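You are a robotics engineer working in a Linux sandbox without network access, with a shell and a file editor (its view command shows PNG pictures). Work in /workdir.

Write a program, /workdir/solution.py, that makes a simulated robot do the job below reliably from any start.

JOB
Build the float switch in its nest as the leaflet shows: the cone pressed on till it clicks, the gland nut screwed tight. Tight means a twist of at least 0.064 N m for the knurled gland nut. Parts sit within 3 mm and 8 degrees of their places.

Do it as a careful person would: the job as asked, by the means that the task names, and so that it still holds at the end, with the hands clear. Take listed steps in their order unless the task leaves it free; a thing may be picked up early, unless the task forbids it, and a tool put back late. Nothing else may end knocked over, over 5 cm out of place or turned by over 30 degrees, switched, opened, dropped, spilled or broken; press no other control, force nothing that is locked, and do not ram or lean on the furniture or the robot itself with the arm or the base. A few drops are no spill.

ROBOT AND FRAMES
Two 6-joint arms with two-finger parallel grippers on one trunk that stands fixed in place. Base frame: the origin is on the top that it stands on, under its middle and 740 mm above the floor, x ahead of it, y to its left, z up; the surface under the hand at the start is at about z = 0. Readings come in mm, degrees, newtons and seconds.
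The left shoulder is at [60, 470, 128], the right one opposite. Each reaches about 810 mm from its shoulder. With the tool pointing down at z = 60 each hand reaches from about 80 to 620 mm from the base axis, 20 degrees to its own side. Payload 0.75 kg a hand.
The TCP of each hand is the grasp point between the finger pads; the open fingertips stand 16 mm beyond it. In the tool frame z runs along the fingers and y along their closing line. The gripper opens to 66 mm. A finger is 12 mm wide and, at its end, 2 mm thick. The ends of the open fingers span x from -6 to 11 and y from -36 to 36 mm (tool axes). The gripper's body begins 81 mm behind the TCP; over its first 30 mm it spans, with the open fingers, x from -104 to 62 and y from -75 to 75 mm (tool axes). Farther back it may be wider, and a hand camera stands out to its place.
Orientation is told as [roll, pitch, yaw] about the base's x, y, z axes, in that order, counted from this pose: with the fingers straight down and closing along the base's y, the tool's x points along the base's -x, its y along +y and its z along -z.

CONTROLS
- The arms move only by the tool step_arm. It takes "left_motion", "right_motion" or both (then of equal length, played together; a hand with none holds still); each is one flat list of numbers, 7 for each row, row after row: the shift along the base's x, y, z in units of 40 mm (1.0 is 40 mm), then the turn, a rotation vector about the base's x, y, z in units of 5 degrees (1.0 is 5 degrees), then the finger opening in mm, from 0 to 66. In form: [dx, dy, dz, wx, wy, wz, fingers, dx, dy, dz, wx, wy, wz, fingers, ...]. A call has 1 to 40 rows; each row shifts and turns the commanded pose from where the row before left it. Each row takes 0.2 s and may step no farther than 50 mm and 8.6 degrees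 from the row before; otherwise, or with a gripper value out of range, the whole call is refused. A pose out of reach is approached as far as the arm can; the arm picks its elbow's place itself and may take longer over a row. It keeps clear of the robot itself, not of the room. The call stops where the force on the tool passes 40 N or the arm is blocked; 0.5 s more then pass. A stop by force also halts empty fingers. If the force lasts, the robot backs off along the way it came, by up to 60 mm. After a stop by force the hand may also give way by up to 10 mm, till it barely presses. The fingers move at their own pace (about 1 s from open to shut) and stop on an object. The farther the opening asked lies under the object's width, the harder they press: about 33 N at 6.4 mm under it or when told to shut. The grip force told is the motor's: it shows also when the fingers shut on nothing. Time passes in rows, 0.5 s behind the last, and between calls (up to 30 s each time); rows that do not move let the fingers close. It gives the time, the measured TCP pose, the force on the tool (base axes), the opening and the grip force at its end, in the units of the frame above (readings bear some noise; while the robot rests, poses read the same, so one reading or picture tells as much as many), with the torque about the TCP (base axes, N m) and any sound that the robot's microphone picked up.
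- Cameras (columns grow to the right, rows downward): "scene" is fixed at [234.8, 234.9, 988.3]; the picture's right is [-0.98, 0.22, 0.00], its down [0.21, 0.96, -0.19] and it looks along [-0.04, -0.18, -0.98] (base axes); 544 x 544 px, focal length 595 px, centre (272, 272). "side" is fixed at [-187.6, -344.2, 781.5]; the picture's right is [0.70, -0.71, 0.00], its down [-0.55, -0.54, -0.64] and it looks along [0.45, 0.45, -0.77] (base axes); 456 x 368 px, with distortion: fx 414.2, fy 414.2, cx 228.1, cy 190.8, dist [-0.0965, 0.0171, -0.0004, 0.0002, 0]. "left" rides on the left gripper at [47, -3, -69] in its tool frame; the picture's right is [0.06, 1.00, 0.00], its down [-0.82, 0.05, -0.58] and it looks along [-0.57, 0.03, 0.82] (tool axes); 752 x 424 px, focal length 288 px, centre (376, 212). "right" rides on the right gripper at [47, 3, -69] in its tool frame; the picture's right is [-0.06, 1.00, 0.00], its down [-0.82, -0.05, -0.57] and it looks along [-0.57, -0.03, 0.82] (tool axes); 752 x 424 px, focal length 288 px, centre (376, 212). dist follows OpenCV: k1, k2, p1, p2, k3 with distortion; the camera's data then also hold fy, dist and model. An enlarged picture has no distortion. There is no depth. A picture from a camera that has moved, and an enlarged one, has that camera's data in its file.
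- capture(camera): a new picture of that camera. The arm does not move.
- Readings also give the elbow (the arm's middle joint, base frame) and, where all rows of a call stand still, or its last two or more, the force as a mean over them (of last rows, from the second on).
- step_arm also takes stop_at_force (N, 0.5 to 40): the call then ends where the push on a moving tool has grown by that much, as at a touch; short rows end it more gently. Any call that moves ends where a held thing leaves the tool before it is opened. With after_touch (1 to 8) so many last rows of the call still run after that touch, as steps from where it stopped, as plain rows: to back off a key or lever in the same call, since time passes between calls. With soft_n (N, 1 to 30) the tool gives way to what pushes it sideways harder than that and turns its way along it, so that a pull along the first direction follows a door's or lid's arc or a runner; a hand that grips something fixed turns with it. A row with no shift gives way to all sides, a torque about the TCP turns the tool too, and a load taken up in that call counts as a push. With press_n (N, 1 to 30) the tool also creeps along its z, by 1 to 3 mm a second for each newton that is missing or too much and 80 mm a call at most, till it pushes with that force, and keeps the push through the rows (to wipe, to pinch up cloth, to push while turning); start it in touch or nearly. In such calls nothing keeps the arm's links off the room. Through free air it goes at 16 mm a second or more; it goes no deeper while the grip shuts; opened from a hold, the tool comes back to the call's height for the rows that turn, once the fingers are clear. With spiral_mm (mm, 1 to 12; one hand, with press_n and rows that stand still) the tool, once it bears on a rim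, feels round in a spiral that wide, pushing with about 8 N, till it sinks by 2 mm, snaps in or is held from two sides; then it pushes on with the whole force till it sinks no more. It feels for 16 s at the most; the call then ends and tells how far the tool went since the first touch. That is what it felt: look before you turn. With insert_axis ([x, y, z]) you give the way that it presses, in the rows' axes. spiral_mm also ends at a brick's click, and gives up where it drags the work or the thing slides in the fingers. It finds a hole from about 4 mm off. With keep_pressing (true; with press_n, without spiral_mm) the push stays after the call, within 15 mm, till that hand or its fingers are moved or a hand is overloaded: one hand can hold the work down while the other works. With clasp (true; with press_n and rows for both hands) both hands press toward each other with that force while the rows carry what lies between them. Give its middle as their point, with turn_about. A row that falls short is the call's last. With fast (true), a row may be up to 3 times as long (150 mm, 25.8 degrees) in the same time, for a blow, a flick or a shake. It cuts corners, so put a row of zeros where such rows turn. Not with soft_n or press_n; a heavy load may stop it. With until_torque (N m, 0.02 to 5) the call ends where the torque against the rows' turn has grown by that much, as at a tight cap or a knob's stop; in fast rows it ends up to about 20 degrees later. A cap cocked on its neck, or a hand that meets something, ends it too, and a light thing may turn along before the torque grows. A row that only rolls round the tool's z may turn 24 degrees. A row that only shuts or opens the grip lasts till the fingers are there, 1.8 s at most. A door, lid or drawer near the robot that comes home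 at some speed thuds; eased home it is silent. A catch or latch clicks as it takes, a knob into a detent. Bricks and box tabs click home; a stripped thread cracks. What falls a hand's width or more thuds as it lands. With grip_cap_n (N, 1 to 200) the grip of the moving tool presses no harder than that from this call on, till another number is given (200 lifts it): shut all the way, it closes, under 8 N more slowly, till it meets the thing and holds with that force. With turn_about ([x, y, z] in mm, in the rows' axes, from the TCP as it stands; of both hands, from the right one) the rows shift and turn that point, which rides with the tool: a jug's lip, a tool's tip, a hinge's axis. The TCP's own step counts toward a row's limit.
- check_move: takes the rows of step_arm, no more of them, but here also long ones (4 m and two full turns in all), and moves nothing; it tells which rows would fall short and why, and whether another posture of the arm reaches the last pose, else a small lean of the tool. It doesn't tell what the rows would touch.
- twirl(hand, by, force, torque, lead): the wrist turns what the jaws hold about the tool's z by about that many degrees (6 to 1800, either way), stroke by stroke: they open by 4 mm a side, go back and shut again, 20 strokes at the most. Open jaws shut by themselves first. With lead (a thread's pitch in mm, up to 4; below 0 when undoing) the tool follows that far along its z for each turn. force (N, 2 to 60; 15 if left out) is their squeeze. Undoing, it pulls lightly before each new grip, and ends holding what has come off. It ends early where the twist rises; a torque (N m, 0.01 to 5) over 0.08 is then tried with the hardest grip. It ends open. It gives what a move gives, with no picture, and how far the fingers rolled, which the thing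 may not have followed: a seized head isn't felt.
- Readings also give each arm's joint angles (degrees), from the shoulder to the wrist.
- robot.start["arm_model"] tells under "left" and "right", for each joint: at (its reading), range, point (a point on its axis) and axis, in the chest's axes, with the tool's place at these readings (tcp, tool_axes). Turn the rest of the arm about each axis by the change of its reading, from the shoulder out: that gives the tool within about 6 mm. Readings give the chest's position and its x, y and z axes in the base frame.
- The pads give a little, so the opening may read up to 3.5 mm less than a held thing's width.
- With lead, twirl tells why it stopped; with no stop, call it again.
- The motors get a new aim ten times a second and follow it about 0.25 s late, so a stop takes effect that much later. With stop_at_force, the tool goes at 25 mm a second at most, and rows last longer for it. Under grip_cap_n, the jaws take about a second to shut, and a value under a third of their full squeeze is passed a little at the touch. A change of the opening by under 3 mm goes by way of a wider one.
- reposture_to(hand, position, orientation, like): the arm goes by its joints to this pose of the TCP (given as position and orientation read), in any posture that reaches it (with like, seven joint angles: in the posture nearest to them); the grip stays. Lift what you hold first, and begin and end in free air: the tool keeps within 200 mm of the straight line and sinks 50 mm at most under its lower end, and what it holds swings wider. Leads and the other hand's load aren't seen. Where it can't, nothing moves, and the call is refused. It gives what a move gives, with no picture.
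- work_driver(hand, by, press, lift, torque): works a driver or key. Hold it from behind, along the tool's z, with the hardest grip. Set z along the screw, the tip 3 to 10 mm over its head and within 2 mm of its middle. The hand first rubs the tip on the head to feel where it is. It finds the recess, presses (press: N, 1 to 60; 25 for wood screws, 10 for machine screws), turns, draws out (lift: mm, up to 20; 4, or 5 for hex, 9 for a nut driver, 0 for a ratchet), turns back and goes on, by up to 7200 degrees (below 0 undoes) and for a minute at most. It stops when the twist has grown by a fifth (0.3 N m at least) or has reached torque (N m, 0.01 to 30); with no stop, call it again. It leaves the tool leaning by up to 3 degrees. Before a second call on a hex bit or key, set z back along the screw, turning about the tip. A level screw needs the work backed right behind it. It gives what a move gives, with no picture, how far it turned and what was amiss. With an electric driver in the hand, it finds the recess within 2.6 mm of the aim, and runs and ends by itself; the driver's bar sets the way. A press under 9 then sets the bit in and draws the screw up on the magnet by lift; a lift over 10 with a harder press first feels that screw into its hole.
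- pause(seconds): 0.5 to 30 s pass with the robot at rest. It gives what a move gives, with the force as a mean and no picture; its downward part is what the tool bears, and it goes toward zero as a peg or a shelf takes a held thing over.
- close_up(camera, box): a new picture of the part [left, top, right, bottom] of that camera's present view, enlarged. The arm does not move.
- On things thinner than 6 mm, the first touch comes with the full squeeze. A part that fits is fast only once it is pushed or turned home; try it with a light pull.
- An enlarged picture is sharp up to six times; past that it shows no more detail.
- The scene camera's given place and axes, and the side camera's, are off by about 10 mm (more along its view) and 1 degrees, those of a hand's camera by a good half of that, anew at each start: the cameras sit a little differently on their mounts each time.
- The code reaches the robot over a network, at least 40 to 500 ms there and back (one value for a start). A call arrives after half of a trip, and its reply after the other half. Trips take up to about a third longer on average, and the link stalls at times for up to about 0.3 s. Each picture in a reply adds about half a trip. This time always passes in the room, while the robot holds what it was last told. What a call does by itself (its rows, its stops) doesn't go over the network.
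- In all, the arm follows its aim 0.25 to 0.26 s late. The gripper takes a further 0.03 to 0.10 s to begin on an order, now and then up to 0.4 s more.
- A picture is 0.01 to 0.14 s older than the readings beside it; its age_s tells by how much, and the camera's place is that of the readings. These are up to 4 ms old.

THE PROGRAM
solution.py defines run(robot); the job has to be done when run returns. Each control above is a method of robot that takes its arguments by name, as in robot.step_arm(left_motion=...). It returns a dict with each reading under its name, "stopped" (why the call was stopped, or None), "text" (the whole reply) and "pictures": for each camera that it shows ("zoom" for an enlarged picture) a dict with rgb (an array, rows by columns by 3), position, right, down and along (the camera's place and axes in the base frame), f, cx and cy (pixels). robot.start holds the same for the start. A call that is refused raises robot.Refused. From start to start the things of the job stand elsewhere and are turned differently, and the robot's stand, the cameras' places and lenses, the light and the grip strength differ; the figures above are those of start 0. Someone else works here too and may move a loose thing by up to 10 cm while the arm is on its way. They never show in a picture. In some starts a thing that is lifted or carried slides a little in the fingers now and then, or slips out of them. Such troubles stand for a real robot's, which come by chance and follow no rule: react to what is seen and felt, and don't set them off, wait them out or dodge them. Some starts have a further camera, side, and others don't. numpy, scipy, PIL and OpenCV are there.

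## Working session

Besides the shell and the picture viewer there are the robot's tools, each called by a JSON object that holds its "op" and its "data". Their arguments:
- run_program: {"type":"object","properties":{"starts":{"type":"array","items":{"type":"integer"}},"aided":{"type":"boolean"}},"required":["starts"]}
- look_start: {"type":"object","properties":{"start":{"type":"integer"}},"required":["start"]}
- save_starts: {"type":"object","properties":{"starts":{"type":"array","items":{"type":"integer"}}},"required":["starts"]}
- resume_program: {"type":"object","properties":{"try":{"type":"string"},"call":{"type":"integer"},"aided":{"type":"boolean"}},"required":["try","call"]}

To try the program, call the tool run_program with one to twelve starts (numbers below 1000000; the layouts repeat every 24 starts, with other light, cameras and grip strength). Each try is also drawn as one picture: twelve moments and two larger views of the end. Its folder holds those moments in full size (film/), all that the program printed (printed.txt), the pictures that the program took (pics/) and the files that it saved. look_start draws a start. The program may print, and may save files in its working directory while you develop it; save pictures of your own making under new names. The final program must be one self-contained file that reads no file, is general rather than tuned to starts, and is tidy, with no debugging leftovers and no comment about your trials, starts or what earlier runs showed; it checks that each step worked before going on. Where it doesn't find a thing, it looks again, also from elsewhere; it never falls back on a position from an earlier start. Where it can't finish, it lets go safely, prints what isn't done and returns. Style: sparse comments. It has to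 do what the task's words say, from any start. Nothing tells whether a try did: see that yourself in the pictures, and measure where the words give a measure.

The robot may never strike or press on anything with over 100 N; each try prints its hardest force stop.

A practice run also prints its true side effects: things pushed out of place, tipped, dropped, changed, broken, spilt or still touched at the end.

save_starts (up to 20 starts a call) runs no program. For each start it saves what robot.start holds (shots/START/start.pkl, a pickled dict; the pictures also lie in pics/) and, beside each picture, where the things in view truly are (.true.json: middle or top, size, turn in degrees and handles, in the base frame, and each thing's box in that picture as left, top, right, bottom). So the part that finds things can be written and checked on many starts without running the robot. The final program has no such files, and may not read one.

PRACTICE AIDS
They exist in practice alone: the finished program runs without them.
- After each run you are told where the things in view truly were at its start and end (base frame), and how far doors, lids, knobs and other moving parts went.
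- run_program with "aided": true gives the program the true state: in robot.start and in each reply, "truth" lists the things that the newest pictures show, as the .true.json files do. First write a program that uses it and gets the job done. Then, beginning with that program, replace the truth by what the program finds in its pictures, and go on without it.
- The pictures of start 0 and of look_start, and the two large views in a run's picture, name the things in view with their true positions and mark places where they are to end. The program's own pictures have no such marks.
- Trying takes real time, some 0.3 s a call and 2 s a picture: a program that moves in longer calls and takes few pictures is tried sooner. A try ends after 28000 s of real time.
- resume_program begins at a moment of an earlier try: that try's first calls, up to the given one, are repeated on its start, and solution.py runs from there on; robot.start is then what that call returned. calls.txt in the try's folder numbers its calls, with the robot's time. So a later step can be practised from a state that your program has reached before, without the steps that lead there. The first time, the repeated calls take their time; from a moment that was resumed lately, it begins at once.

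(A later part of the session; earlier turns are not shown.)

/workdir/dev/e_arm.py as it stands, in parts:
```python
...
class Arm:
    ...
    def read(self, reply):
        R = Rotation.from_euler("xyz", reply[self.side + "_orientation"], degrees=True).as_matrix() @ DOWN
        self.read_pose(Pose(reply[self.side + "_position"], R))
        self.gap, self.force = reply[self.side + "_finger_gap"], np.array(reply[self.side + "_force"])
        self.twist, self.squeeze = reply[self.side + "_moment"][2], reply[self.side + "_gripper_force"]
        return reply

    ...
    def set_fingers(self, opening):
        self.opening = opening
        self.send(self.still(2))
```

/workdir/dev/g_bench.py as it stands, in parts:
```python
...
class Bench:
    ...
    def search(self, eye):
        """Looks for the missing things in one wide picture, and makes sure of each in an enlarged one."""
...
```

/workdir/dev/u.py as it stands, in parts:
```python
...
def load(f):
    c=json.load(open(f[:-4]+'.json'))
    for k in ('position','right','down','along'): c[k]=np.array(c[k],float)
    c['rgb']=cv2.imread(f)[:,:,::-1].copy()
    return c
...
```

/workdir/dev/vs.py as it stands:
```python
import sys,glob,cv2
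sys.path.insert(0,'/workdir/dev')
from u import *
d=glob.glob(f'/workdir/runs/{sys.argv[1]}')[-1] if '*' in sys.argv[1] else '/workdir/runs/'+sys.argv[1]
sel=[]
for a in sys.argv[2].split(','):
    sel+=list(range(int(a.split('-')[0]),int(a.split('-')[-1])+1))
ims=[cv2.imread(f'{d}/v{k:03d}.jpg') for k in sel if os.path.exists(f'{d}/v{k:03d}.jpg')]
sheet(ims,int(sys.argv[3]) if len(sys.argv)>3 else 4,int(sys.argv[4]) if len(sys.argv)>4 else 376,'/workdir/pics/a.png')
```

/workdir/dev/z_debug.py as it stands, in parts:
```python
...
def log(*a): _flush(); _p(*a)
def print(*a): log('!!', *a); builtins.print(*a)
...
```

{"op": "run_program", "data": {"starts": [10,12,13,14,16,17,21,22,6,8]}}

```text
start 10: the program ran to its end; ended at 694 s after 404 calls; force stops 0; side effects: none; picture: runs/039_start10/film.png
truly, at the start (base frame, mm): float cup middle [12.0, -160.0, 25.0], turned -142.0 degrees; ball guide middle [194.0, -401.0, 25.0], turned -54.0 degrees; steel ball middle [84.0, -207.0, 10.0], turned 125.0 degrees; microswitch carrier middle [34.0, -289.0, 13.0], turned -126.0 degrees; float gasket middle [57.0, 117.0, 4.0], turned 155.0 degrees; float cone middle [153.0, 113.0, 30.0], turned -13.0 degrees; knurled gland nut middle [112.0, 11.0, 11.0], turned -38.0 degrees; ball rest middle [150.0, -320.0, 6.0], turned 90.0 degrees
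truly, at the end (base frame, mm): float cup middle [100.0, -80.0, 33.0], turned 71.0 degrees; ball guide middle [100.0, -80.0, 36.0], turned -99.0 degrees; steel ball middle [100.0, -80.0, 21.0], turned 51.0 degrees; microswitch carrier middle [93.0, -77.0, 68.0], turned 84.0 degrees; float gasket middle [99.0, -79.0, 46.0], turned 143.0 degrees; float cone middle [100.0, -80.0, 80.0], turned -23.0 degrees; knurled gland nut middle [100.0, -80.0, 111.0], turned -56.0 degrees; ball rest middle [150.0, -320.0, 6.0], turned 90.0 degrees
Mishap: the microswitch carrier isn't in the fingers. Trying again.

start 12: the program ran to its end; ended at 646 s after 417 calls; force stops 0; side effects: none; picture: runs/039_start12/film.png
truly, at the start (base frame, mm): float cup middle [53.0, -165.0, 25.0], turned -144.0 degrees; ball guide middle [63.0, 57.0, 25.0], turned -113.0 degrees; steel ball middle [160.0, -239.0, 10.0], turned 26.0 degrees; microswitch carrier middle [-21.0, -325.0, 13.0], turned -40.0 degrees; float gasket middle [173.0, 99.0, 4.0], turned 70.0 degrees; float cone middle [-10.0, 151.0, 30.0], turned 155.0 degrees; knurled gland nut middle [208.0, -110.0, 11.0], turned -25.0 degrees; ball rest middle [150.0, -320.0, 6.0], turned 90.0 degrees
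truly, at the end (base frame, mm): float cup middle [100.0, -80.0, 33.0], turned -23.0 degrees; ball guide middle [100.0, -80.0, 36.0], turned 46.0 degrees; steel ball middle [100.0, -80.0, 21.0], turned 123.0 degrees; microswitch carrier middle [100.0, -80.0, 66.0], turned 94.0 degrees; float gasket middle [100.0, -80.0, 46.0], turned -92.0 degrees; float cone middle [100.0, -80.0, 80.0], turned -17.0 degrees; knurled gland nut middle [100.0, -80.0, 111.0], turned 165.0 degrees; ball rest middle [150.0, -320.0, 6.0], turned 90.0 degrees

start 13: the program ran to its end; ended at 625 s after 332 calls; force stops 0; side effects: none; picture: runs/039_start13/film.png
truly, at the start (base frame, mm): float cup middle [228.0, 56.0, 25.0], turned -34.0 degrees; ball guide middle [94.0, 92.0, 25.0], turned 62.0 degrees; steel ball middle [70.0, -183.0, 10.0], turned 79.0 degrees; microswitch carrier middle [85.0, -120.0, 13.0], turned 50.0 degrees; float gasket middle [326.0, 75.0, 4.0], turned -122.0 degrees; float cone middle [266.0, 302.0, 30.0], turned -87.0 degrees; knurled gland nut middle [123.0, 143.0, 11.0], turned 178.0 degrees; ball rest middle [150.0, -220.0, 6.0], turned 90.0 degrees
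truly, at the end (base frame, mm): float cup middle [100.0, 20.0, 33.0], turned -18.0 degrees; ball guide middle [100.0, 20.0, 36.0], turned 119.0 degrees; steel ball middle [100.0, 21.0, 21.0], turned -114.0 degrees; microswitch carrier middle [100.0, 20.0, 66.0], turned 92.0 degrees; float gasket middle [100.0, 20.0, 46.0], turned -154.0 degrees; float cone middle [100.0, 20.0, 80.0], turned -151.0 degrees; knurled gland nut middle [100.0, 20.0, 111.0], turned 156.0 degrees; ball rest middle [150.0, -220.0, 6.0], turned 90.0 degrees

start 14: the program ran to its end; ended at 563 s after 301 calls; force stops 0; side effects: none; picture: runs/039_start14/film.png
truly, at the start (base frame, mm): float cup middle [285.0, 260.0, 25.0], turned 25.0 degrees; ball guide middle [179.0, 295.0, 25.0], turned -131.0 degrees; steel ball middle [232.0, 315.0, 10.0], turned -70.0 degrees; microswitch carrier middle [432.0, 295.0, 13.0], turned 115.0 degrees; float gasket middle [231.0, 66.0, 4.0], turned -146.0 degrees; float cone middle [129.0, -77.0, 30.0], turned 17.0 degrees; knurled gland nut middle [50.0, 114.0, 11.0], turned -27.0 degrees; leaflet middle [419.0, -11.0, 133.0], turned -136.0 degrees; ball rest middle [332.0, 403.0, 6.0], turned -135.0 degrees
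truly, at the end (base frame, mm): float cup middle [198.0, 198.0, 33.0], turned -4.0 degrees; ball guide middle [197.0, 197.0, 36.0], turned -150.0 degrees; steel ball middle [197.0, 198.0, 21.0], turned -98.0 degrees; microswitch carrier middle [198.0, 197.0, 66.0], turned 50.0 degrees; float gasket middle [198.0, 198.0, 46.0], turned -154.0 degrees; float cone middle [198.0, 198.0, 80.0], turned 30.0 degrees; knurled gland nut middle [198.0, 198.0, 111.0], turned -7.0 degrees; ball rest middle [332.0, 403.0, 6.0], turned -135.0 degrees

start 16: the program ran to its end; ended at 676 s after 371 calls; force stops 0; side effects: none; picture: runs/039_start16/film.png
truly, at the start (base frame, mm): float cup middle [155.0, -76.0, 25.0], turned -41.0 degrees; ball guide middle [-36.0, -226.0, 25.0], turned 136.0 degrees; steel ball middle [40.0, -91.0, 10.0], turned -3.0 degrees; microswitch carrier middle [183.0, -301.0, 13.0], turned -25.0 degrees; float gasket middle [74.0, 219.0, 4.0], turned 102.0 degrees; float cone middle [135.0, 309.0, 30.0], turned 11.0 degrees; knurled gland nut middle [20.0, 141.0, 11.0], turned 65.0 degrees; ball rest middle [150.0, -220.0, 6.0], turned 90.0 degrees
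truly, at the end (base frame, mm): float cup middle [99.0, 20.0, 33.0], turned -13.0 degrees; ball guide middle [99.0, 20.0, 36.0], turned 83.0 degrees; steel ball middle [99.0, 21.0, 21.0], turned 144.0 degrees; microswitch carrier middle [99.0, 20.0, 66.0], turned -88.0 degrees; float gasket middle [99.0, 20.0, 46.0], turned 107.0 degrees; float cone middle [99.0, 20.0, 80.0], turned -32.0 degrees; knurled gland nut middle [99.0, 20.0, 111.0], turned 61.0 degrees; ball rest middle [150.0, -220.0, 6.0], turned 90.0 degrees

start 17: the program ran to its end; ended at 650 s after 398 calls; force stops 0; side effects: none; picture: runs/039_start17/film.png
truly, at the start (base frame, mm): float cup middle [69.0, -173.0, 25.0], turned -7.0 degrees; ball guide middle [-72.0, -262.0, 25.0], turned 162.0 degrees; steel ball middle [170.0, -220.0, 10.0], turned 122.0 degrees; microswitch carrier middle [53.0, -293.0, 13.0], turned 158.0 degrees; float gasket middle [198.0, 250.0, 4.0], turned 50.0 degrees; float cone middle [15.0, 198.0, 30.0], turned 57.0 degrees; knurled gland nut middle [172.0, 143.0, 11.0], turned -127.0 degrees; ball rest middle [150.0, -320.0, 6.0], turned 90.0 degrees
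truly, at the end (base frame, mm): float cup middle [99.0, -80.0, 33.0], turned -75.0 degrees; ball guide middle [99.0, -80.0, 36.0], turned 114.0 degrees; steel ball middle [99.0, -81.0, 21.0], turned 43.0 degrees; microswitch carrier middle [99.0, -80.0, 66.0], turned 99.0 degrees; float gasket middle [99.0, -80.0, 46.0], turned -37.0 degrees; float cone middle [99.0, -80.0, 80.0], turned 80.0 degrees; knurled gland nut middle [99.0, -80.0, 111.0], turned -154.0 degrees; ball rest middle [150.0, -320.0, 6.0], turned 90.0 degrees

start 21: the program ran to its end; ended at 593 s after 364 calls; force stops 0; side effects: none; picture: runs/039_start21/film.png
truly, at the start (base frame, mm): float cup middle [91.0, -166.0, 25.0], turned 92.0 degrees; ball guide middle [-34.0, -211.0, 25.0], turned 118.0 degrees; steel ball middle [22.0, -219.0, 10.0], turned -19.0 degrees; microswitch carrier middle [233.0, -183.0, 13.0], turned 164.0 degrees; float gasket middle [215.0, 35.0, 4.0], turned -77.0 degrees; float cone middle [20.0, 190.0, 30.0], turned -136.0 degrees; knurled gland nut middle [155.0, 125.0, 11.0], turned 105.0 degrees; ball rest middle [150.0, -270.0, 6.0], turned 90.0 degrees
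truly, at the end (base frame, mm): float cup middle [100.0, -30.0, 33.0], turned 33.0 degrees; ball guide middle [100.0, -30.0, 36.0], turned 100.0 degrees; steel ball middle [99.0, -30.0, 21.0], turned -68.0 degrees; microswitch carrier middle [99.0, -31.0, 66.0], turned 95.0 degrees; float gasket middle [100.0, -30.0, 46.0], turned -76.0 degrees; float cone middle [100.0, -30.0, 80.0], turned -156.0 degrees; knurled gland nut middle [100.0, -30.0, 111.0], turned 65.0 degrees; ball rest middle [150.0, -270.0, 6.0], turned 90.0 degrees

start 22: the program ran to its end; ended at 687 s after 429 calls; force stops 0; side effects: none; picture: runs/039_start22/film.png
truly, at the start (base frame, mm): float cup middle [6.0, -110.0, 25.0], turned -127.0 degrees; ball guide middle [-67.0, -146.0, 25.0], turned -96.0 degrees; steel ball middle [14.0, -201.0, 10.0], turned 5.0 degrees; microswitch carrier middle [-174.0, -160.0, 13.0], turned 14.0 degrees; float gasket middle [318.0, -38.0, 4.0], turned 56.0 degrees; float cone middle [419.0, 65.0, 30.0], turned 79.0 degrees; knurled gland nut middle [172.0, 222.0, 11.0], turned -7.0 degrees
truly, at the end (base frame, mm): float cup middle [85.0, -56.0, 33.0], turned 31.0 degrees; ball guide middle [85.0, -56.0, 36.0], turned -147.0 degrees; steel ball middle [84.0, -56.0, 21.0], turned 53.0 degrees; microswitch carrier middle [85.0, -56.0, 66.0], turned -123.0 degrees; float gasket middle [84.0, -56.0, 46.0], turned -110.0 degrees; float cone middle [85.0, -56.0, 80.0], turned 173.0 degrees; knurled gland nut middle [85.0, -56.0, 111.0], turned 154.0 degrees
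Mishap: the gasket doesn't sit in its place. Trying again.

start 6: the program ran to its end; ended at 632 s after 350 calls; force stops 0; side effects: none; picture: runs/039_start6/film.png
truly, at the start (base frame, mm): float cup middle [258.0, -129.0, 25.0], turned 62.0 degrees; ball guide middle [196.0, -186.0, 25.0], turned 8.0 degrees; steel ball middle [195.0, -28.0, 10.0], turned 12.0 degrees; microswitch carrier middle [6.0, -149.0, 13.0], turned 30.0 degrees; float gasket middle [84.0, 62.0, 4.0], turned 150.0 degrees; float cone middle [387.0, -60.0, 30.0], turned -106.0 degrees; knurled gland nut middle [151.0, 211.0, 11.0], turned 57.0 degrees
truly, at the end (base frame, mm): float cup middle [84.0, -57.0, 33.0], turned 7.0 degrees; ball guide middle [85.0, -57.0, 36.0], turned -77.0 degrees; steel ball middle [84.0, -57.0, 21.0], turned 7.0 degrees; microswitch carrier middle [84.0, -57.0, 66.0], turned -127.0 degrees; float gasket middle [84.0, -57.0, 46.0], turned 74.0 degrees; float cone middle [84.0, -57.0, 80.0], turned 149.0 degrees; knurled gland nut middle [84.0, -57.0, 111.0], turned 31.0 degrees

start 8: the program ran to its end; ended at 544 s after 325 calls; force stops 0; side effects: none; picture: runs/039_start8/film.png
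truly, at the start (base frame, mm): float cup middle [156.0, -287.0, 25.0], turned -9.0 degrees; ball guide middle [243.0, -235.0, 25.0], turned -70.0 degrees; steel ball middle [281.0, -134.0, 10.0], turned 22.0 degrees; microswitch carrier middle [198.0, -101.0, 13.0], turned -120.0 degrees; float gasket middle [58.0, -117.0, 4.0], turned 49.0 degrees; float cone middle [-112.0, 163.0, 30.0], turned 129.0 degrees; knurled gland nut middle [76.0, 149.0, 11.0], turned -173.0 degrees; ball rest middle [332.0, -191.0, 6.0], turned 135.0 degrees
truly, at the end (base frame, mm): float cup middle [127.0, -57.0, 33.0], turned 1.0 degrees; ball guide middle [127.0, -57.0, 36.0], turned -49.0 degrees; steel ball middle [127.0, -56.0, 21.0], turned 1.0 degrees; microswitch carrier middle [127.0, -56.0, 66.0], turned -40.0 degrees; float gasket middle [127.0, -57.0, 46.0], turned 73.0 degrees; float cone middle [127.0, -57.0, 80.0], turned 158.0 degrees; knurled gland nut middle [127.0, -57.0, 111.0], turned 177.0 degrees; ball rest middle [332.0, -191.0, 6.0], turned 135.0 degrees
Mishap: the microswitch carrier isn't where it was. Trying again.
```

```bash
cd /workdir; cat dev/lg.sh; awk '/== \(carrier\)/{f=1} /== \(cone\)/{f=0} f' runs/039_start10/log.txt | cut -c1-210 | head -120
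```

```text
#!/bin/bash
# lg.sh RUN : condensed log
cut -c1-200 /workdir/runs/$1/log.txt | grep -v "^settle\|^landmark\|^   \[\|^travel\|^set_fingers\|^bear\|twist\|^add\|^turn_nut\|^line_up\|^fit_in(.*None\|^pick.*True\|^inspect.*True\|^== (left\|^== (right"
== (carrier) #127 t221
choose(carrier, [  31.54 -289.77    0.  ], True) -> ((right, 2.27, 0.00), 47.38)  #127(+0) t221
travel(right, [  30.58 -288.62   78.  ]) -> None miss [ 0.85  0.35 -1.71 -0.57 -0.66  0.08] stance [ 99.52 183.56  79.71  30.4   -0.86] #128(+1) t226
   [40] carrier sup 0.75 n 178 loc 0.81 at [  29.57 -288.81    1.67] tilt [-0.07 -0.13] yaw 53
settle([  28.74 -288.45   52.28], 2.00) -> None miss [0.54 1.44 1.97] [ 0.7   0.03 -0.45] #131(+2) t230
   [41] carrier sup 0.74 n 281 loc 0.79 at [  29.89 -289.51    1.19] tilt [-0.22 -0.3 ] yaw 53
settle([  28.94 -288.58   49.05], 1.20) -> None miss [ 0.37 -0.36  0.74] [ 0.34  0.1  -0.03] #136(+4) t235
settle([  28.94 -288.58   23.05], 0.90) -> None miss [ 0.26 -0.31  0.45] [ 0.38 -0.06 -0.36] #141(+4) t241
set_fingers(0) -> None gap 36.4 sq 32.4 F [-0.2  9.2 -0.7] z 22.6 #142(+1) t243
pick(carrier) -> True gap 36.4 offsets [ 0.62 -0.49 -0.12 -4.46  1.07 -1.04] #143(+16) t244
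== (right) #143 t244
travel(right, [101.55 -82.65 103.55]) -> None miss [ 1.64 -0.02  3.43  0.42  0.42 -0.28] stance [ 84.13 389.41 100.13 -82.22  -0.16] #144(+1) t251
fit_in(right) FAILED the microswitch carrier isn't in the fingers #145 t251
add(carrier) FAILED the microswitch carrier isn't in the fingers #145 t251
!! Mishap: the microswitch carrier isn't in the fingers. Trying again.
set_fingers(36.10) -> None gap 36.4 sq 0.0 F [1.3 2.9 4.2] z 99.4 #146(+1) t253
back_off() -> None  #147(+2) t256
== (carrier) #147 t256
travel(right, [123.96 -82.62 145.  ]) -> None miss [ 1.53  0.71  1.04  0.13 -0.33 -0.3 ] stance [ 80.84 391.66 143.96 -80.54   0.33] #148(+1) t258
   [42] guide sup 0.00 n 0 loc 0.00 at [ 99.96 -82.62  12.  ] tilt [0. 0.] yaw 104
   [42] cup sup 0.84 n 447 loc 0.00 at [100.87 -83.48   8.26] tilt [ 0.55 -0.02] yaw 104
landmark(right, ., carrier, [ 99.96 -82.62  55.  ]) -> [101.35 -83.5   55.22]  #149(+0) t258
   [43] carrier sup 0.57 n 203 loc 0.00 at [ 97.8  -82.91  57.72] tilt [-2.03  0.03] yaw 107
travel(right, [ 99.96 -58.62 145.  ]) -> None miss [-1.1   0.51 -0.89 -0.15 -0.56  0.17] stance [ 84.31 412.91 145.89   5.53  -0.15] #150(+1) t262
   [44] guide sup 0.00 n 0 loc 0.00 at [ 99.96 -82.62  12.  ] tilt [0. 0.] yaw 104
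   [44] cup sup 0.83 n 439 loc 0.00 at [100.08 -82.65   7.85] tilt [0.13 0.24] yaw 104
landmark(right, ., carrier, [ 99.96 -82.62  55.  ]) -> [100.2  -82.44  54.87]  #151(+0) t262
   [45] carrier sup 0.45 n 205 loc 0.00 at [ 98.05 -82.44  57.92] tilt [-5.41 -2.94] yaw 108
travel(right, [ 75.96 -82.62 145.  ]) -> None miss [-0.46  0.21 -2.36  0.3  -0.5   0.21] stance [ 87.59 387.52 147.36  92.21  -0.5 ] #152(+1) t268
   [46] guide sup 0.00 n 0 loc 0.00 at [ 99.96 -82.62  12.  ] tilt [0. 0.] yaw 104
   [46] cup sup 0.82 n 442 loc 0.00 at [ 99.28 -83.7    8.19] tilt [-0.15 -0.09] yaw 104
landmark(right, ., carrier, [ 99.96 -82.62  55.  ]) -> [ 99.15 -83.78  55.16]  #153(+0) t268
   [47] carrier sup 0.41 n 196 loc 0.00 at [ 96.51 -83.46  54.58] tilt [ 3.07 -0.96] yaw 107
inspect(right, carrier) -> True  #153(+6) t268
add(carrier) -> None  #153(+6) t268
== (gasket) #153 t268
choose(gasket, [ 57.48 116.22   0.  ], True) -> ((left, 0.52, 0.00), 35.22)  #153(+0) t268
travel(right, [ 310.1 -470.   280. ]) -> None miss [-1.35  1.75 -2.98  0.54  1.4  -0.06] stance [ -0.4  251.36 282.98   0.45  -1.4 ] #154(+1) t277
travel(left, [ 58.78 116.97  78.  ]) -> None miss [  4.98 -12.39  -2.02  -0.17   1.14   1.15] stance [-91.06 340.7   80.02 119.91  -1.07] #155(+1) t284
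   [48] gasket sup 0.47 n 347 loc 0.80 at [ 62.39 112.75   1.73] tilt [0.52 0.25] yaw -2
settle([ 63.76 115.21  31.73], 2.00) -> None miss [ 0.14  0.84 -0.15] [-0.02  0.13 -0.39] #157(+1) t286
   [49] gasket sup 0.39 n 440 loc 0.84 at [ 62.31 114.57   0.87] tilt [0.43 0.48] yaw -2
settle([ 63.57 115.43  28.75], 1.20) -> None miss [ 0.67 -0.13  1.3 ] [-0.36 -0.04 -0.04] #160(+2) t289
settle([ 63.57 115.43  18.75], 0.90) -> None miss [-0.49  0.12 -0.18] [-0.05  0.22 -0.03] #162(+1) t292
set_fingers(0) -> None gap 58.7 sq 31.7 F [ 0.8 -0.1  8.2] z 18.8 #163(+1) t293
pick(gasket) -> True gap 58.7 offsets [-1.43 -0.82 -1.18  0.09 -3.26 -2.58] #164(+11) t295
== (left) #164 t295
travel(left, [102.05 -81.67 121.08]) -> None miss [-4.62 -0.06 11.62 -0.75 -0.34  0.31] stance [-85.17 553.57 109.45 116.99  -0.33] #165(+1) t300
   [50] gasket sup 0.59 n 452 loc 0.00 at [ 1.64  0.16 17.82] tilt [-1.08  0.28] yaw -148
   [50] cup sup 0.78 n 328 loc 0.00 at [100.73 -82.25   8.49] tilt [0.21 0.11] yaw 104
landmark(left, ., gasket, [100.46 -82.68  42.2 ]) -> [100.91 -82.15  42.61]  #166(+0) t300
settle([102.14 -81.66 121.36], 1.50, [ 1.58  0.17 17.93], 4) -> None miss [ 0.76 -0.16  2.38] [-0.77  0.09 -0.04] #170(+4) t305
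settle([102.14 -81.66  79.86], 1.00, [ 1.58  0.17 17.93], 2) -> None miss [-0.26 -0.62  0.23] [ 0.41 -0.19 -0.48] #173(+3) t310
   [51] gasket sup 0.55 n 446 loc 0.00 at [ 1.6   0.23 18.01] tilt [-0.67  0.67] yaw -148
   [51] cup sup 0.64 n 285 loc 0.00 at [100.76 -82.29   8.39] tilt [0.22 0.14] yaw 104
landmark(left, ., gasket, [100.91 -82.15  42.61]) -> [100.95 -82.17  42.53]  #174(+0) t310
settle([102.29 -81.74  79.77], 0.45, [ 1.63  0.2  17.93], 2.50) -> None miss [0.07 0.14 0.85] [ 0.61 -0.03 -0.5 ] #178(+4) t315
line_up(left, [100.91 -82.15  42.61]) -> [100.95 -82.17  42.53] gap 58.7 F [-0.6  1.3  3.4] foot [100.88 -82.31  60.98] tilt [0.03 0.61] #178(+12) t315
   [52] gasket sup 0.57 n 237 loc 0.00 at [ 1.73  0.01 18.07] tilt [-0.94  0.11] yaw -148
insert(left, [100.95 -82.17  42.53]) -> True gap 58.7 F [-2.6 14.7 -0.8] foot [100.74 -81.63  51.87] tilt [ 0.12 -0.25] #180(+2) t317
set_fingers(64.50) -> None gap 64.8 sq 0.0 F [-1.6 20.3 -1.6] z 68.8 #181(+1) t319
travel(left, [121.25 -70.68 120.  ]) -> None miss [-0.43  1.81 -2.4   0.42 -0.13 -0.18] stance [-83.52 545.98 122.4  113.7    0.33] #183(+1) t324
   [53] cup sup 0.80 n 356 loc 0.00 at [101.06 -82.42   8.22] tilt [0.1  0.07] yaw 104
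landmark(left, ., gasket, [100.46 -82.68  42.2 ]) -> [101.15 -82.35  42.38]  #184(+0) t324
   [54] gasket sup 0.61 n 166 loc 0.00 at [100.62 -81.97  41.13] tilt [2.05 1.75] yaw 104
inspect(left, gasket) -> True  #184(+2) t324
fit_in(left) -> None  #184(+20) t324
add(gasket) -> None  #184(+31) t324
```

```bash
cd /workdir; python3 dev/vs.py 039_start10 41-47,50-52,54,57 3 600; sed -n 140,153p runs/039_start10/calls.txt; ls runs/039_start10/pics | sed -n 60,140p | tr '\n' ' '
```

```text
140 240.2 s step_arm
141 241.3 s step_arm
142 242.7 s step_arm
143 244.4 s step_arm
144 251.2 s step_arm
145 251.4 s close_up
146 252.9 s step_arm
147 255.7 s step_arm
148 257.5 s step_arm
149 257.7 s close_up
150 262.0 s step_arm
151 262.2 s close_up
152 268.1 s step_arm
153 268.4 s close_up
081_zoom.png 084_zoom.json 084_zoom.png 087_zoom.json 087_zoom.png 098_zoom.json 098_zoom.png 103_zoom.json 103_zoom.png 118_zoom.json 118_zoom.png 123_zoom.json 123_zoom.png 125_zoom.json 125_zoom.png 128_zoom.json 128_zoom.png 141_zoom.json 141_zoom.png 146_zoom.json 146_zoom.png 153_zoom.json 153_zoom.png 155_zoom.json 155_zoom.png 158_zoom.json 158_zoom.png 173_zoom.json 173_zoom.png 178_zoom.json 178_zoom.png 180_zoom.json 180_zoom.png 182_zoom.json 182_zoom.png 186_zoom.json 186_zoom.png 188_zoom.json 188_zoom.png 197_zoom.json 197_zoom.png 206_zoom.json 206_zoom.png 212_left.json 212_left.png 216_zoom.json 216_zoom.png 219_zoom.json 219_zoom.png 222_zoom.json 222_zoom.png 228_zoom.json 228_zoom.png 230_zoom.json 230_zoom.png 237_zoom.json 237_zoom.png 240_zoom.json 240_zoom.png 244_zoom.json 244_zoom.png 253_zoom.json 253_zoom.png 266_zoom.json 266_zoom.png 271_right.json 271_right.png 275_zoom.json 275_zoom.png 278_zoom.json 278_zoom.png 284_zoom.json 284_zoom.png 297_zoom.json 297_zoom.png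 301_zoom.json 301_zoom.png 312_zoom.json 312_zoom.png 316_zoom.json 316_zoom.png 
```

View /workdir/pics/a.png

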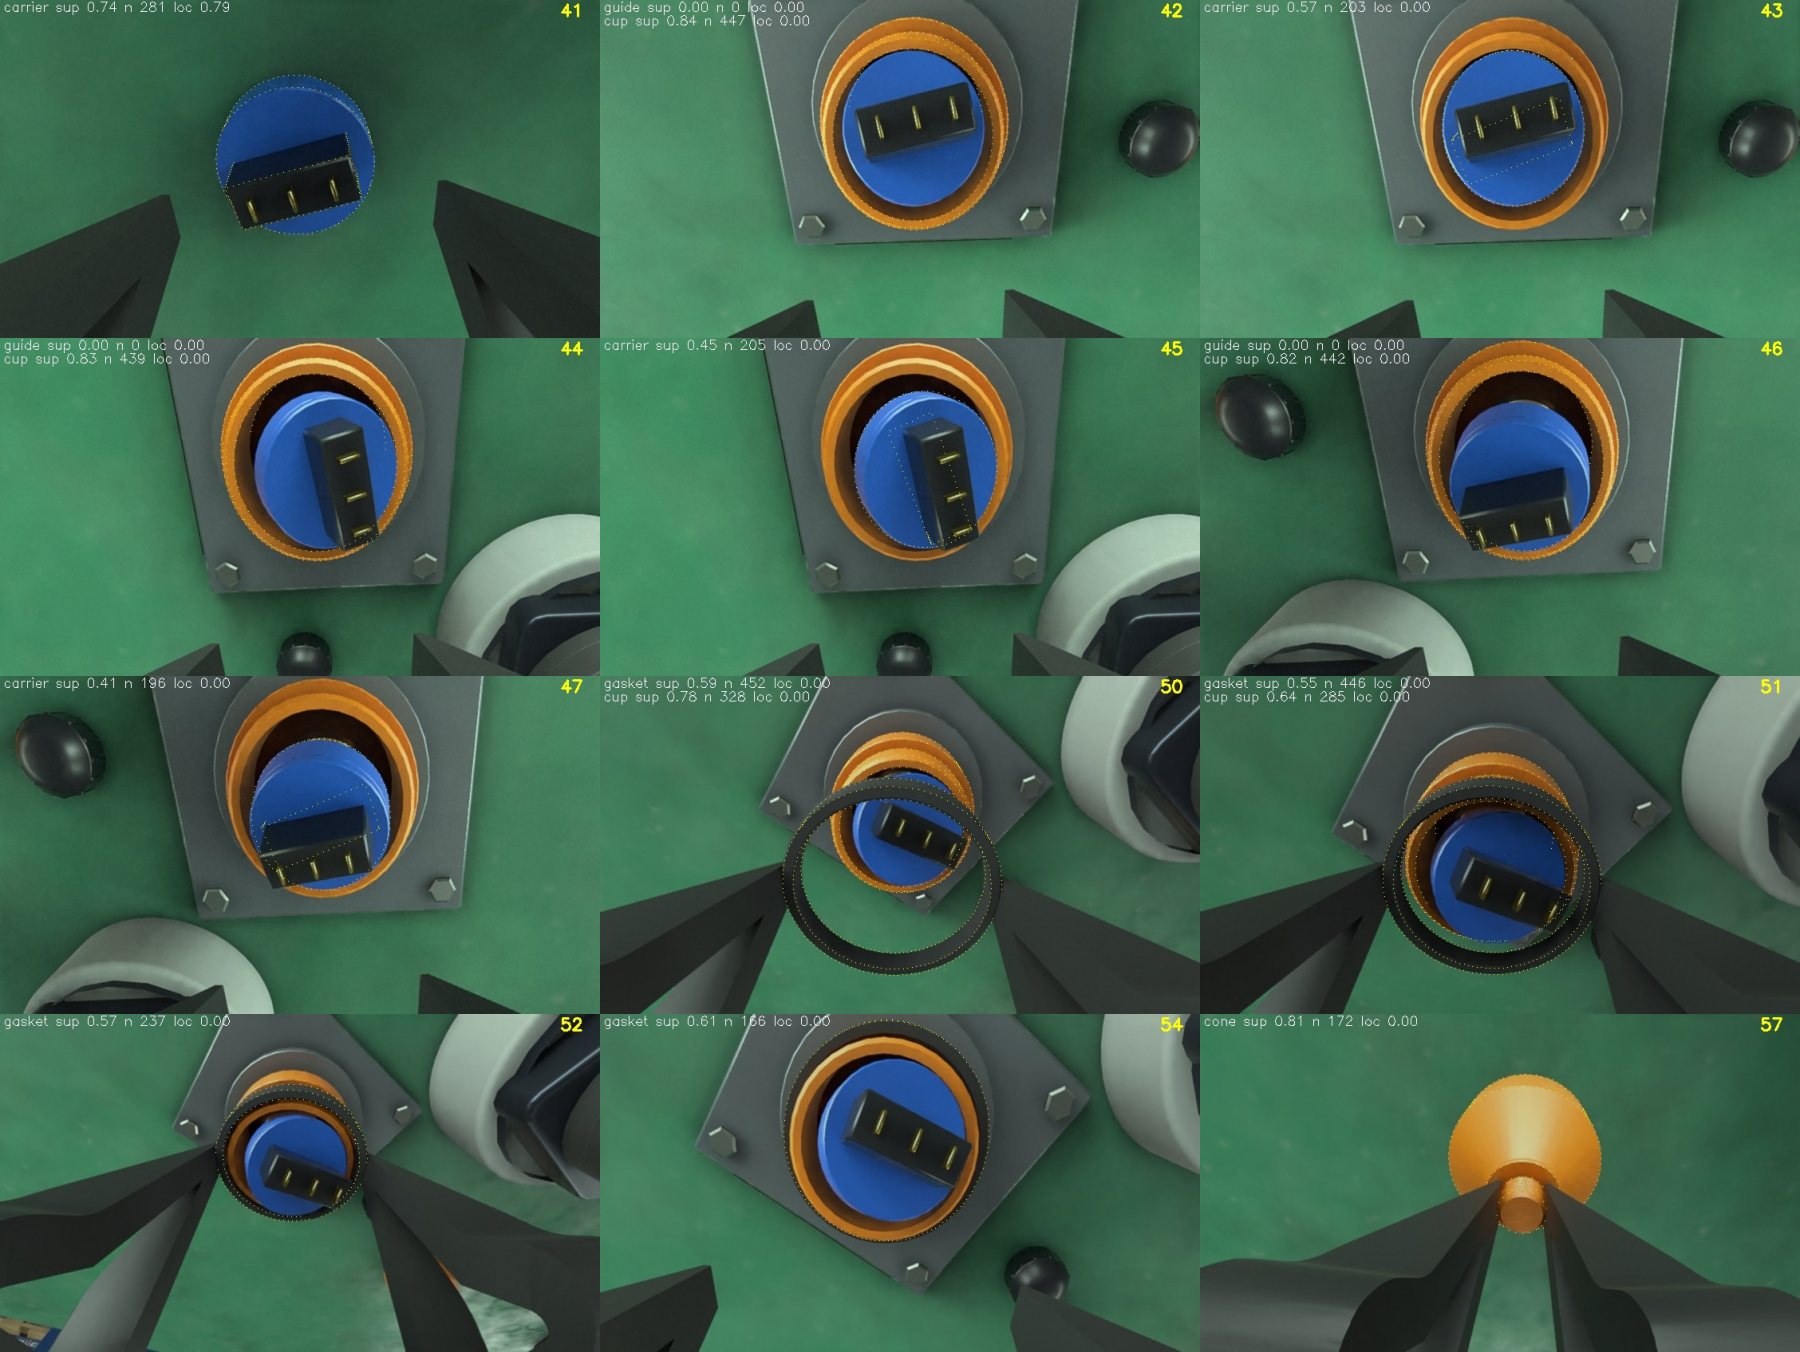

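```bash
cd /workdir; python3 -c "
import cv2,numpy as np
a=cv2.imread('runs/039_start10/pics/146_zoom.png'); b=cv2.imread('runs/039_start10/pics/141_zoom.png'); cv2.imwrite('pics/a.png',np.hstack([b,a]))"; ls runs/039_start10/pics/1[345]*png; grep -n "carrier sup" runs/0[3]*/log.txt | grep "at \[ *-\?[0-9]\.[0-9]* " | awk -F: '{print $1, $3}' | cut -c1-130 | awk '{k=$1; if (k!=p) print; p=k}'
```

```text
runs/039_start10/pics/141_zoom.png
runs/039_start10/pics/146_zoom.png
runs/039_start10/pics/153_zoom.png
runs/039_start10/pics/155_zoom.png
runs/039_start10/pics/158_zoom.png
runs/033_start19/log.txt    [39] carrier sup 0.78 n 195 loc 0.00 at [ 0.69 -0.06 22.41] tilt [10.73  0.42] yaw 170
runs/033_start2/log.txt    [38] carrier sup 0.74 n 197 loc 0.00 at [ 2.01  0.02 22.4 ] tilt [-0.79  0.39] yaw -27
runs/033_start5/log.txt    [40] carrier sup 0.74 n 218 loc 0.00 at [ 0.94 -0.15 21.06] tilt [-1.52 -0.04] yaw 13
runs/033_start7/log.txt    [38] carrier sup 0.76 n 206 loc 0.00 at [ 2.68  0.06 21.19] tilt [ 0.03 -0.33] yaw -161
runs/034_start0/log.txt    [52] carrier sup 0.68 n 199 loc 0.00 at [ 4.59 -0.22 21.81] tilt [-11.85   1.26] yaw -81
runs/034_start1/log.txt    [40] carrier sup 0.73 n 227 loc 0.00 at [ 1.08  0.14 21.49] tilt [-0.2  -0.09] yaw -151
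runs/034_start3/log.txt    [42] carrier sup 0.64 n 247 loc 0.00 at [ 1.1   0.02 20.71] tilt [-0.95 -0.32] yaw 42
runs/034_start6/log.txt    [7] carrier sup 0.68 n 164 loc 0.73 at [   5.21 -148.53   -1.19] tilt [-0.22  0.23] yaw 30
runs/034_start8/log.txt    [38] carrier sup 0.60 n 208 loc 0.00 at [ 2.33  0.06 20.94] tilt [-0.22  0.34] yaw -90
runs/034_start9/log.txt    [38] carrier sup 0.64 n 221 loc 0.00 at [ 1.24  0.02 21.11] tilt [-0.17  0.42] yaw 137
runs/039_start12/log.txt    [42] carrier sup 0.70 n 230 loc 0.00 at [ 0.92  0.   21.87] tilt [11.88 -0.28] yaw 159
runs/039_start13/log.txt    [45] carrier sup 0.58 n 219 loc 0.00 at [ 1.66 -0.05 21.65] tilt [-0.07 -0.66] yaw 120
runs/039_start14/log.txt    [42] carrier sup 0.74 n 215 loc 0.00 at [ 1.38 -0.   20.89] tilt [0.1  0.13] yaw -175
runs/039_start16/log.txt    [42] carrier sup 0.68 n 199 loc 0.00 at [ 0.61 -0.09 23.78] tilt [ 1.02 -0.13] yaw 123
runs/039_start17/log.txt    [42] carrier sup 0.60 n 211 loc 0.00 at [ 1.01  0.09 20.87] tilt [ 0.25 -0.21] yaw 82
runs/039_start21/log.txt    [42] carrier sup 0.68 n 239 loc 0.00 at [ 2.21  0.08 21.46] tilt [-0.74 -0.69] yaw 44
runs/039_start22/log.txt    [43] carrier sup 0.68 n 212 loc 0.00 at [ 2.83 -0.15 21.79] tilt [-0.12  0.43] yaw 79
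runs/039_start6/log.txt    [7] carrier sup 0.68 n 164 loc 0.73 at [   5.21 -148.53   -1.17] tilt [-0.23  0.22] yaw 30
runs/039_start8/log.txt    [45] carrier sup 0.67 n 205 loc 0.00 at [ 1.7   0.1  22.18] tilt [-0.08 -0.03] yaw 99
```

View /workdir/pics/a.png

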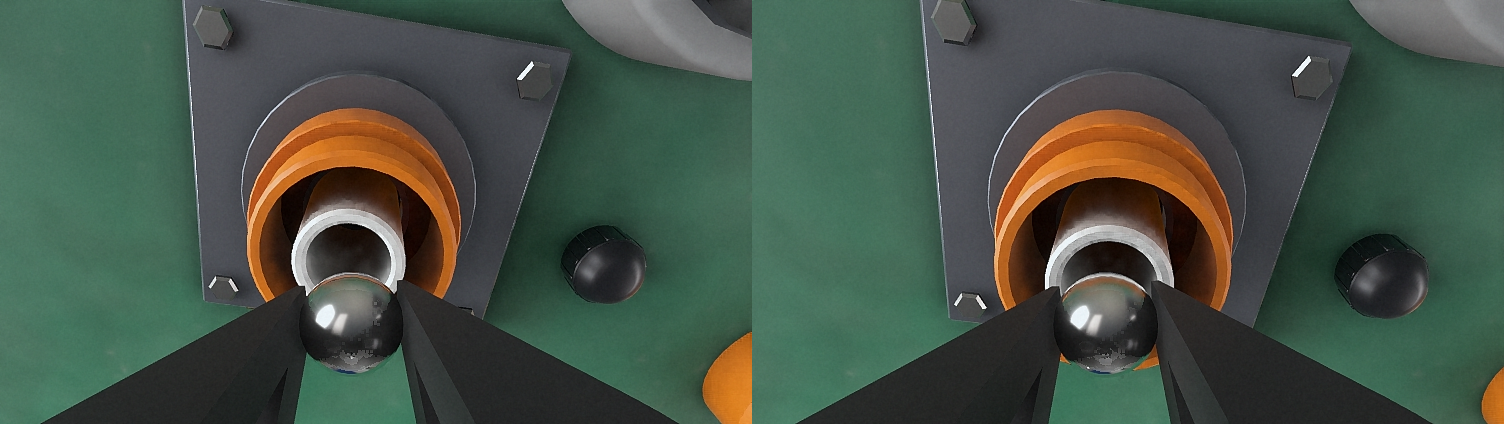

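```bash
cd /workdir; python3 -c "
import cv2,numpy as np
a=[cv2.imread(f'runs/039_start10/pics/{n}_zoom.png') for n in (173,178)]; cv2.imwrite('pics/a.png',np.hstack(a))"
```

```text
(no output)
```

View /workdir/pics/a.png

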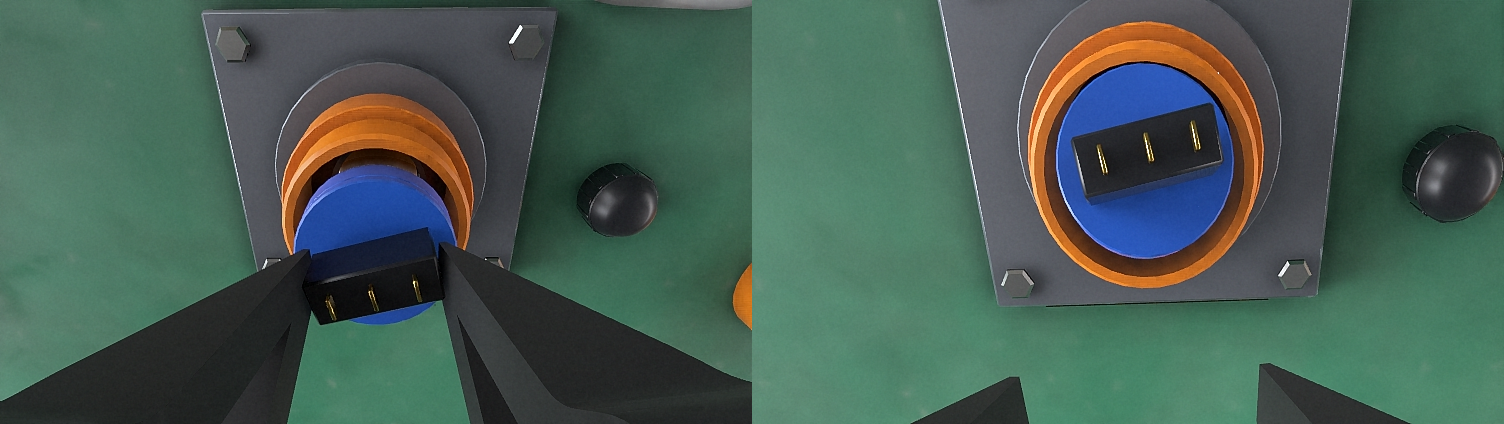

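```bash
cd /workdir; cat > dev/slides.py <<'EOF'
import re,glob,sys
tips=dict(cup=38,guide=43,carrier=6,gasket=2,cone=51,nut=7)
for f in sorted(sum([glob.glob(f'/workdir/runs/{p}*/log.txt') for p in sys.argv[1:]],[])):
    out=[];cur=None
    for l in open(f):
        m=re.match(r'pick\((\w+).*-> (True|False)',l)
        if m: cur=m[1]; out.append([cur]); continue
        if l.startswith(('insert','set_fingers')): 
            if l.startswith('insert'): cur=None
        m=re.match(r'\s+\[\d+\] (\w+) sup ([\d.]+) n \d+ loc 0.00 at \[(.*?)\] tilt \[(.*?)\]',l)
        if m and m[1]==cur and cur in tips:
            p=[float(v) for v in m[3].split()]; t=[float(v) for v in m[4].split()]
            if abs(p[1])<3 and abs(p[0])<40: out[-1].append((p[2]-16-tips[cur],p[0],t[0]))
    print(f.split('/')[-2],' | '.join(f"{o[0]} {o[1][0]:.1f}"+(f">{o[-1][0]:.1f}" if abs(o[-1][0]-o[1][0])>.8 else '')+(f" x{o[-1][1]:.0f} t{o[-1][2]:.0f}" if abs(o[-1][2])>2.5 else '') for o in out if len(o)>1))
EOF
python3 dev/slides.py 02 03
```

```text
020_start23 
022_start23 
022_start4 
023_start23 cup -1.1 | guide -4.0
023_start4 cup -0.1 | guide -4.0
024_start23 guide -0.7 | carrier -0.7 | gasket -1.8>-2.7 x3 t-16 | cone -1.4 | nut -4.9 x-0 t5
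025_start11 cup 3.7 x-8 t12 | guide 0.9 | carrier -0.8 x-1 t12 | gasket 0.5 x3 t-24 | cone -1.7 | nut -5.6
025_start15 cup -0.6 | guide -0.0 x-9 t12 | carrier -2.0 | gasket 0.7 x0 t20 | cone -0.9 | nut -6.3>-8.8
025_start20 cup -1.7 | guide -0.8 | carrier -2.0 | gasket -1.2 | cone -0.4 x-10 t12 | cone -0.9 | nut -4.6
025_start4 cup -0.3 | guide -1.0 | carrier -0.9 | gasket -0.8 | cone -0.2 | nut -5.2
026_start20 
027_start15 
028_start15 
029_start15 
030_start15 
031_start15 
032_start15 
033_start19 cup -0.9 | guide -1.6 | carrier 0.4 x1 t13 | gasket -1.1 | cone 1.4 | nut -0.8
033_start2 cup -0.6 | guide 0.2 | carrier 0.4 | gasket -0.8 | cone 0.1 | nut -2.6
033_start5 cup -0.3 | guide -0.9 | carrier -0.9 | gasket -0.9 | gasket -0.6 x0 t11 | cone -2.6 x20 t-22 | cone -1.5 | nut -3.4 x-2 t20 | nut -2.4
033_start7 cup -1.3 | guide -1.1 | carrier -0.8 | gasket -0.4 | cone -1.0 | nut -4.1>-3.2 x5 t-29 | nut -3.0
034_start0 cup 0.0 | cup -0.8 | guide -0.7 x6 t-6 | carrier -0.2 x5 t-14 | gasket -0.8 | gasket -2.2 | cone -1.4 | nut -1.5 x2 t-10 | nut -1.7
034_start1 cup -0.5 | guide 0.1 | carrier -0.5 | gasket -1.6 | cone -1.3 | nut -2.6
034_start3 cup 2.1 | guide -0.9 x-12 t17 | carrier -1.3 | gasket -1.2 | cone 0.6 | nut -1.2
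034_start6 cup 0.9 x-6 t12 | guide -1.6 | carrier -0.1 x1 t-6 | gasket -0.2>-2.0 x3 t11 | cone -0.9
034_start8 cup 0.6 | guide -0.0 | carrier -1.1 | gasket -0.3 x3 t-24 | gasket -8.3>-13.2 x0 t15
034_start9 cup -0.4 | guide -1.3 | carrier -0.9 | gasket 0.4 | cone -0.8 | nut -1.5
035_start0 
036_start8 
037_start8 gasket -0.8 | gasket -1.4
038_start8 
039_start10 cup -0.6 | guide -1.1 x-13 t17 | gasket -0.2 | cone -1.6 | cone 0.2 | nut 0.1
039_start12 cup 5.1 | guide -0.6 x-8 t12 | carrier -0.1 x1 t12 | gasket 0.4>1.4 x2 t-12 | cone 3.1 | nut -2.9
039_start13 cup 0.2 | guide -0.9 | carrier -0.4 | gasket 0.2 | cone -0.2 | nut -0.1
039_start14 cup -0.4 | guide -1.2 | carrier -1.1 | gasket -1.3 | cone -0.5 | nut -3.0
039_start16 cup -1.0 | guide -1.3 | carrier 1.8 | gasket -0.6>0.4 | cone -0.7 | nut -1.7
039_start17 cup 0.2 | guide -0.7 | carrier -1.1 | gasket 0.3 | cone -0.9 | cone -2.1 | nut -2.1>-0.2 x-4 t13
039_start21 cup -0.0 | guide -1.3 | carrier -0.5 | gasket -0.9 | cone -0.5 | nut -1.7
039_start22 cup 0.0 | guide 1.2 | carrier -0.2 | gasket -0.8 | cone -1.0>1.8 | nut 2.8
039_start6 cup 0.1 | guide -0.4 | carrier -0.8 | gasket 0.3 x2 t11 | cone -1.6 | nut -2.4
039_start8 cup -0.4 | guide -1.4 | carrier 0.2 | gasket -0.6 x2 t-14 | cone -1.9 | nut -2.8
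```

```bash
cd /workdir; python3 - <<'EOF'
import json,glob,re
for s in (10,12,13,14,16,17,21,22,6,8):
    t=json.load(open(glob.glob(f'shots/{s}/pics/*scene.true.json')[0])) if glob.glob(f'shots/{s}/pics/*scene.true.json') else None
    L=open(f'runs/039_start{s}/log.txt').read().split('\n')
    nest=[l for l in L if '] nest sup' in l][-1].split('yaw')[-1]
    car=[l for l in L if '] carrier sup' in l][-1].split('yaw')[-1]
    tn=[(l.split('->')[1].split()[0][0],l.split('turned')[1].split()[0]) for l in L if l.startswith('turn_nut')]
    mz=[re.search(r'Mz (\S+)',l)[1] for l in L if l.startswith('roll')]
    sq=[re.search(r'sq (\S+)',l)[1] for l in L if l.startswith('set_fingers(0)')][-1]
    print(s,'nest',nest,'carrier',car,'sq',sq,' '.join(a+b for a,b in tn[-11:]),'| Mz',' '.join(mz[-9:]))
EOF
ls shots/6/pics; python3 -c "
import json
for s in (6,22):
  for c in ('scene','side','left','right'):
    try:
      for t in json.load(open(f'/workdir/shots/{s}/pics/000_{c}.true.json')):
        if 'rest' in t['name'] or 'nest' in t['name']: print(s,c,t)
    except Exception as e: pass
"
```

```text
10 nest  89 carrier  107 sq 32.0 F1793 F1993 F2134 F2139 F2145 F2150 F2156 F2161 F2167 T2171 T2173 | Mz -0.01 0.05 0.14 0.18 0.14 0.14 0.11 -0.01 -0.08
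12 nest  91 carrier  106 sq 21.2 F2141 F2147 F2153 F2159 F2165 F2172 F2178 F2184 F2190 F2196 F2355 | Mz 0.1 0.1 0.1 0.15 0.0 0.09 0.16 0.0 0.11
13 nest  90 carrier  105 sq 29.7 F1538 F1758 F1977 F2135 F2142 F2148 F2154 F2160 F2166 T2172 T2173 | Mz 0.03 -0.02 0.03 0.08 0.14 0.1 0.1 -0.01 -0.05
14 nest  45 carrier  58 sq 20.6 F1238 F1547 F1856 F2135 F2141 F2147 F2153 F2158 F2164 F2169 F2175 | Mz 0.01 -0.04 0.08 0.09 0.07 0.16 0.14 0.14 0.15
16 nest  89 carrier  103 sq 33.1 F2090 F2134 F2140 F2145 F2150 F2155 F2160 F2165 T2169 F2175 T2177 | Mz 0.05 0.08 0.07 0.12 0.08 0.0 0.06 -0.05 -0.02
17 nest  91 carrier  107 sq 33.1 F1396 F1596 F1796 F1995 F2135 F2140 F2146 F2152 T2156 F2161 T2164 | Mz 0.01 0.07 0.03 0.1 0.07 0.12 -0.05 0.06 -0.04
21 nest  91 carrier  105 sq 28.1 F1835 F2065 F2134 F2140 F2145 F2151 F2156 F2162 F2167 T2170 T2172 | Mz -0.01 0.09 0.06 0.07 0.07 0.11 0.1 0.0 0.04
22 nest  45 carrier  61 sq 23.2 F2135 F2141 F2147 F2153 F2159 F2165 F2171 F2177 T2180 T2183 F2354 | Mz 0.06 0.1 0.06 0.13 0.07 -0.04 -0.05 0.0 0.07
6 nest  45 carrier  59 sq 32.9 F1437 F1676 F1915 F2134 F2140 F2146 F2152 F2157 F2163 T2167 T2168 | Mz 0.05 -0.03 0.05 0.08 0.11 0.11 0.13 -0.03 -0.04
8 nest  135 carrier  150 sq 32.9 F1548 F1857 F2135 F2141 F2147 F2154 F2160 F2166 F2172 T2176 T2178 | Mz -0.01 0.03 0.11 0.04 0.07 0.11 0.08 -0.08 -0.05
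000_left.json
000_left.png
000_left.true.json
000_right.json
000_right.png
000_right.true.json
000_scene.json
000_scene.png
000_scene.true.json
000_side.json
000_side.png
000_side.true.json
```

```bash
cd /workdir; python3 - <<'EOF'
import glob,re,collections
D=collections.defaultdict(list)
for f in sorted(glob.glob('runs/03[349]*/log.txt')):
    L=open(f).read().split('\n')
    for i,l in enumerate(L):
        m=re.match(r'inspect\(\w+, (\w+)\) -> (\w+)\s+#\d+\(\+(\d+)',l)
        if m and m[1]!='ball':
            k=re.search(r'sup ([\d.]+) n (\d+)',L[i-1])
            if k: D[m[1]].append(f"{k[1]}{'' if m[2]=='True' else '!'}{'' if m[3]=='2' else '('+m[3]+')'}")
for k,v in D.items(): print(k,' '.join(sorted(v)))
EOF
grep -n "def fit\|def refit" dev/c_fit.py
```

```text
cup 0.65 0.65 0.65 0.65 0.66 0.66 0.66 0.67 0.68 0.68 0.68 0.69 0.69 0.70 0.70 0.70 0.71 0.71 0.72 0.72
guide 0.59 0.68 0.69 0.70 0.71 0.72 0.72 0.72 0.73 0.74 0.75 0.75 0.75 0.75 0.76 0.78 0.80 0.81 0.81 0.82
carrier 0.41(6) 0.78 0.82 0.83 0.83 0.84 0.85 0.85 0.85 0.86 0.86 0.86 0.86 0.87 0.87 0.87 0.88 0.89 0.89 0.92
gasket 0.04!(7) 0.12!(7) 0.47!(6) 0.53 0.54 0.55 0.56 0.59 0.59 0.60 0.60 0.61 0.62 0.62 0.64 0.65 0.66!(6) 0.68 0.69 0.69 0.71 0.72 0.73
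cone 0.75 0.75 0.77 0.78 0.78 0.80 0.80 0.80 0.82 0.82 0.82 0.83 0.83 0.85 0.85 0.85 0.86 0.87 0.87
nut 0.50 0.54 0.54 0.55 0.56 0.56 0.58 0.59 0.59(4) 0.61 0.62 0.62 0.62 0.63 0.64 0.64 0.65 0.66 0.66 0.66 0.67 0.67 0.67(4) 0.67(6) 0.68 0.68 0.68 0.68 0.70 0.70 0.71 0.74 0.75 0.75 0.75 0.76
138:def fit(view, solids, guess, spread, hiders=(), tries=40):
171:def refit(view, solids, guess, narrow, wide, hiders):
```

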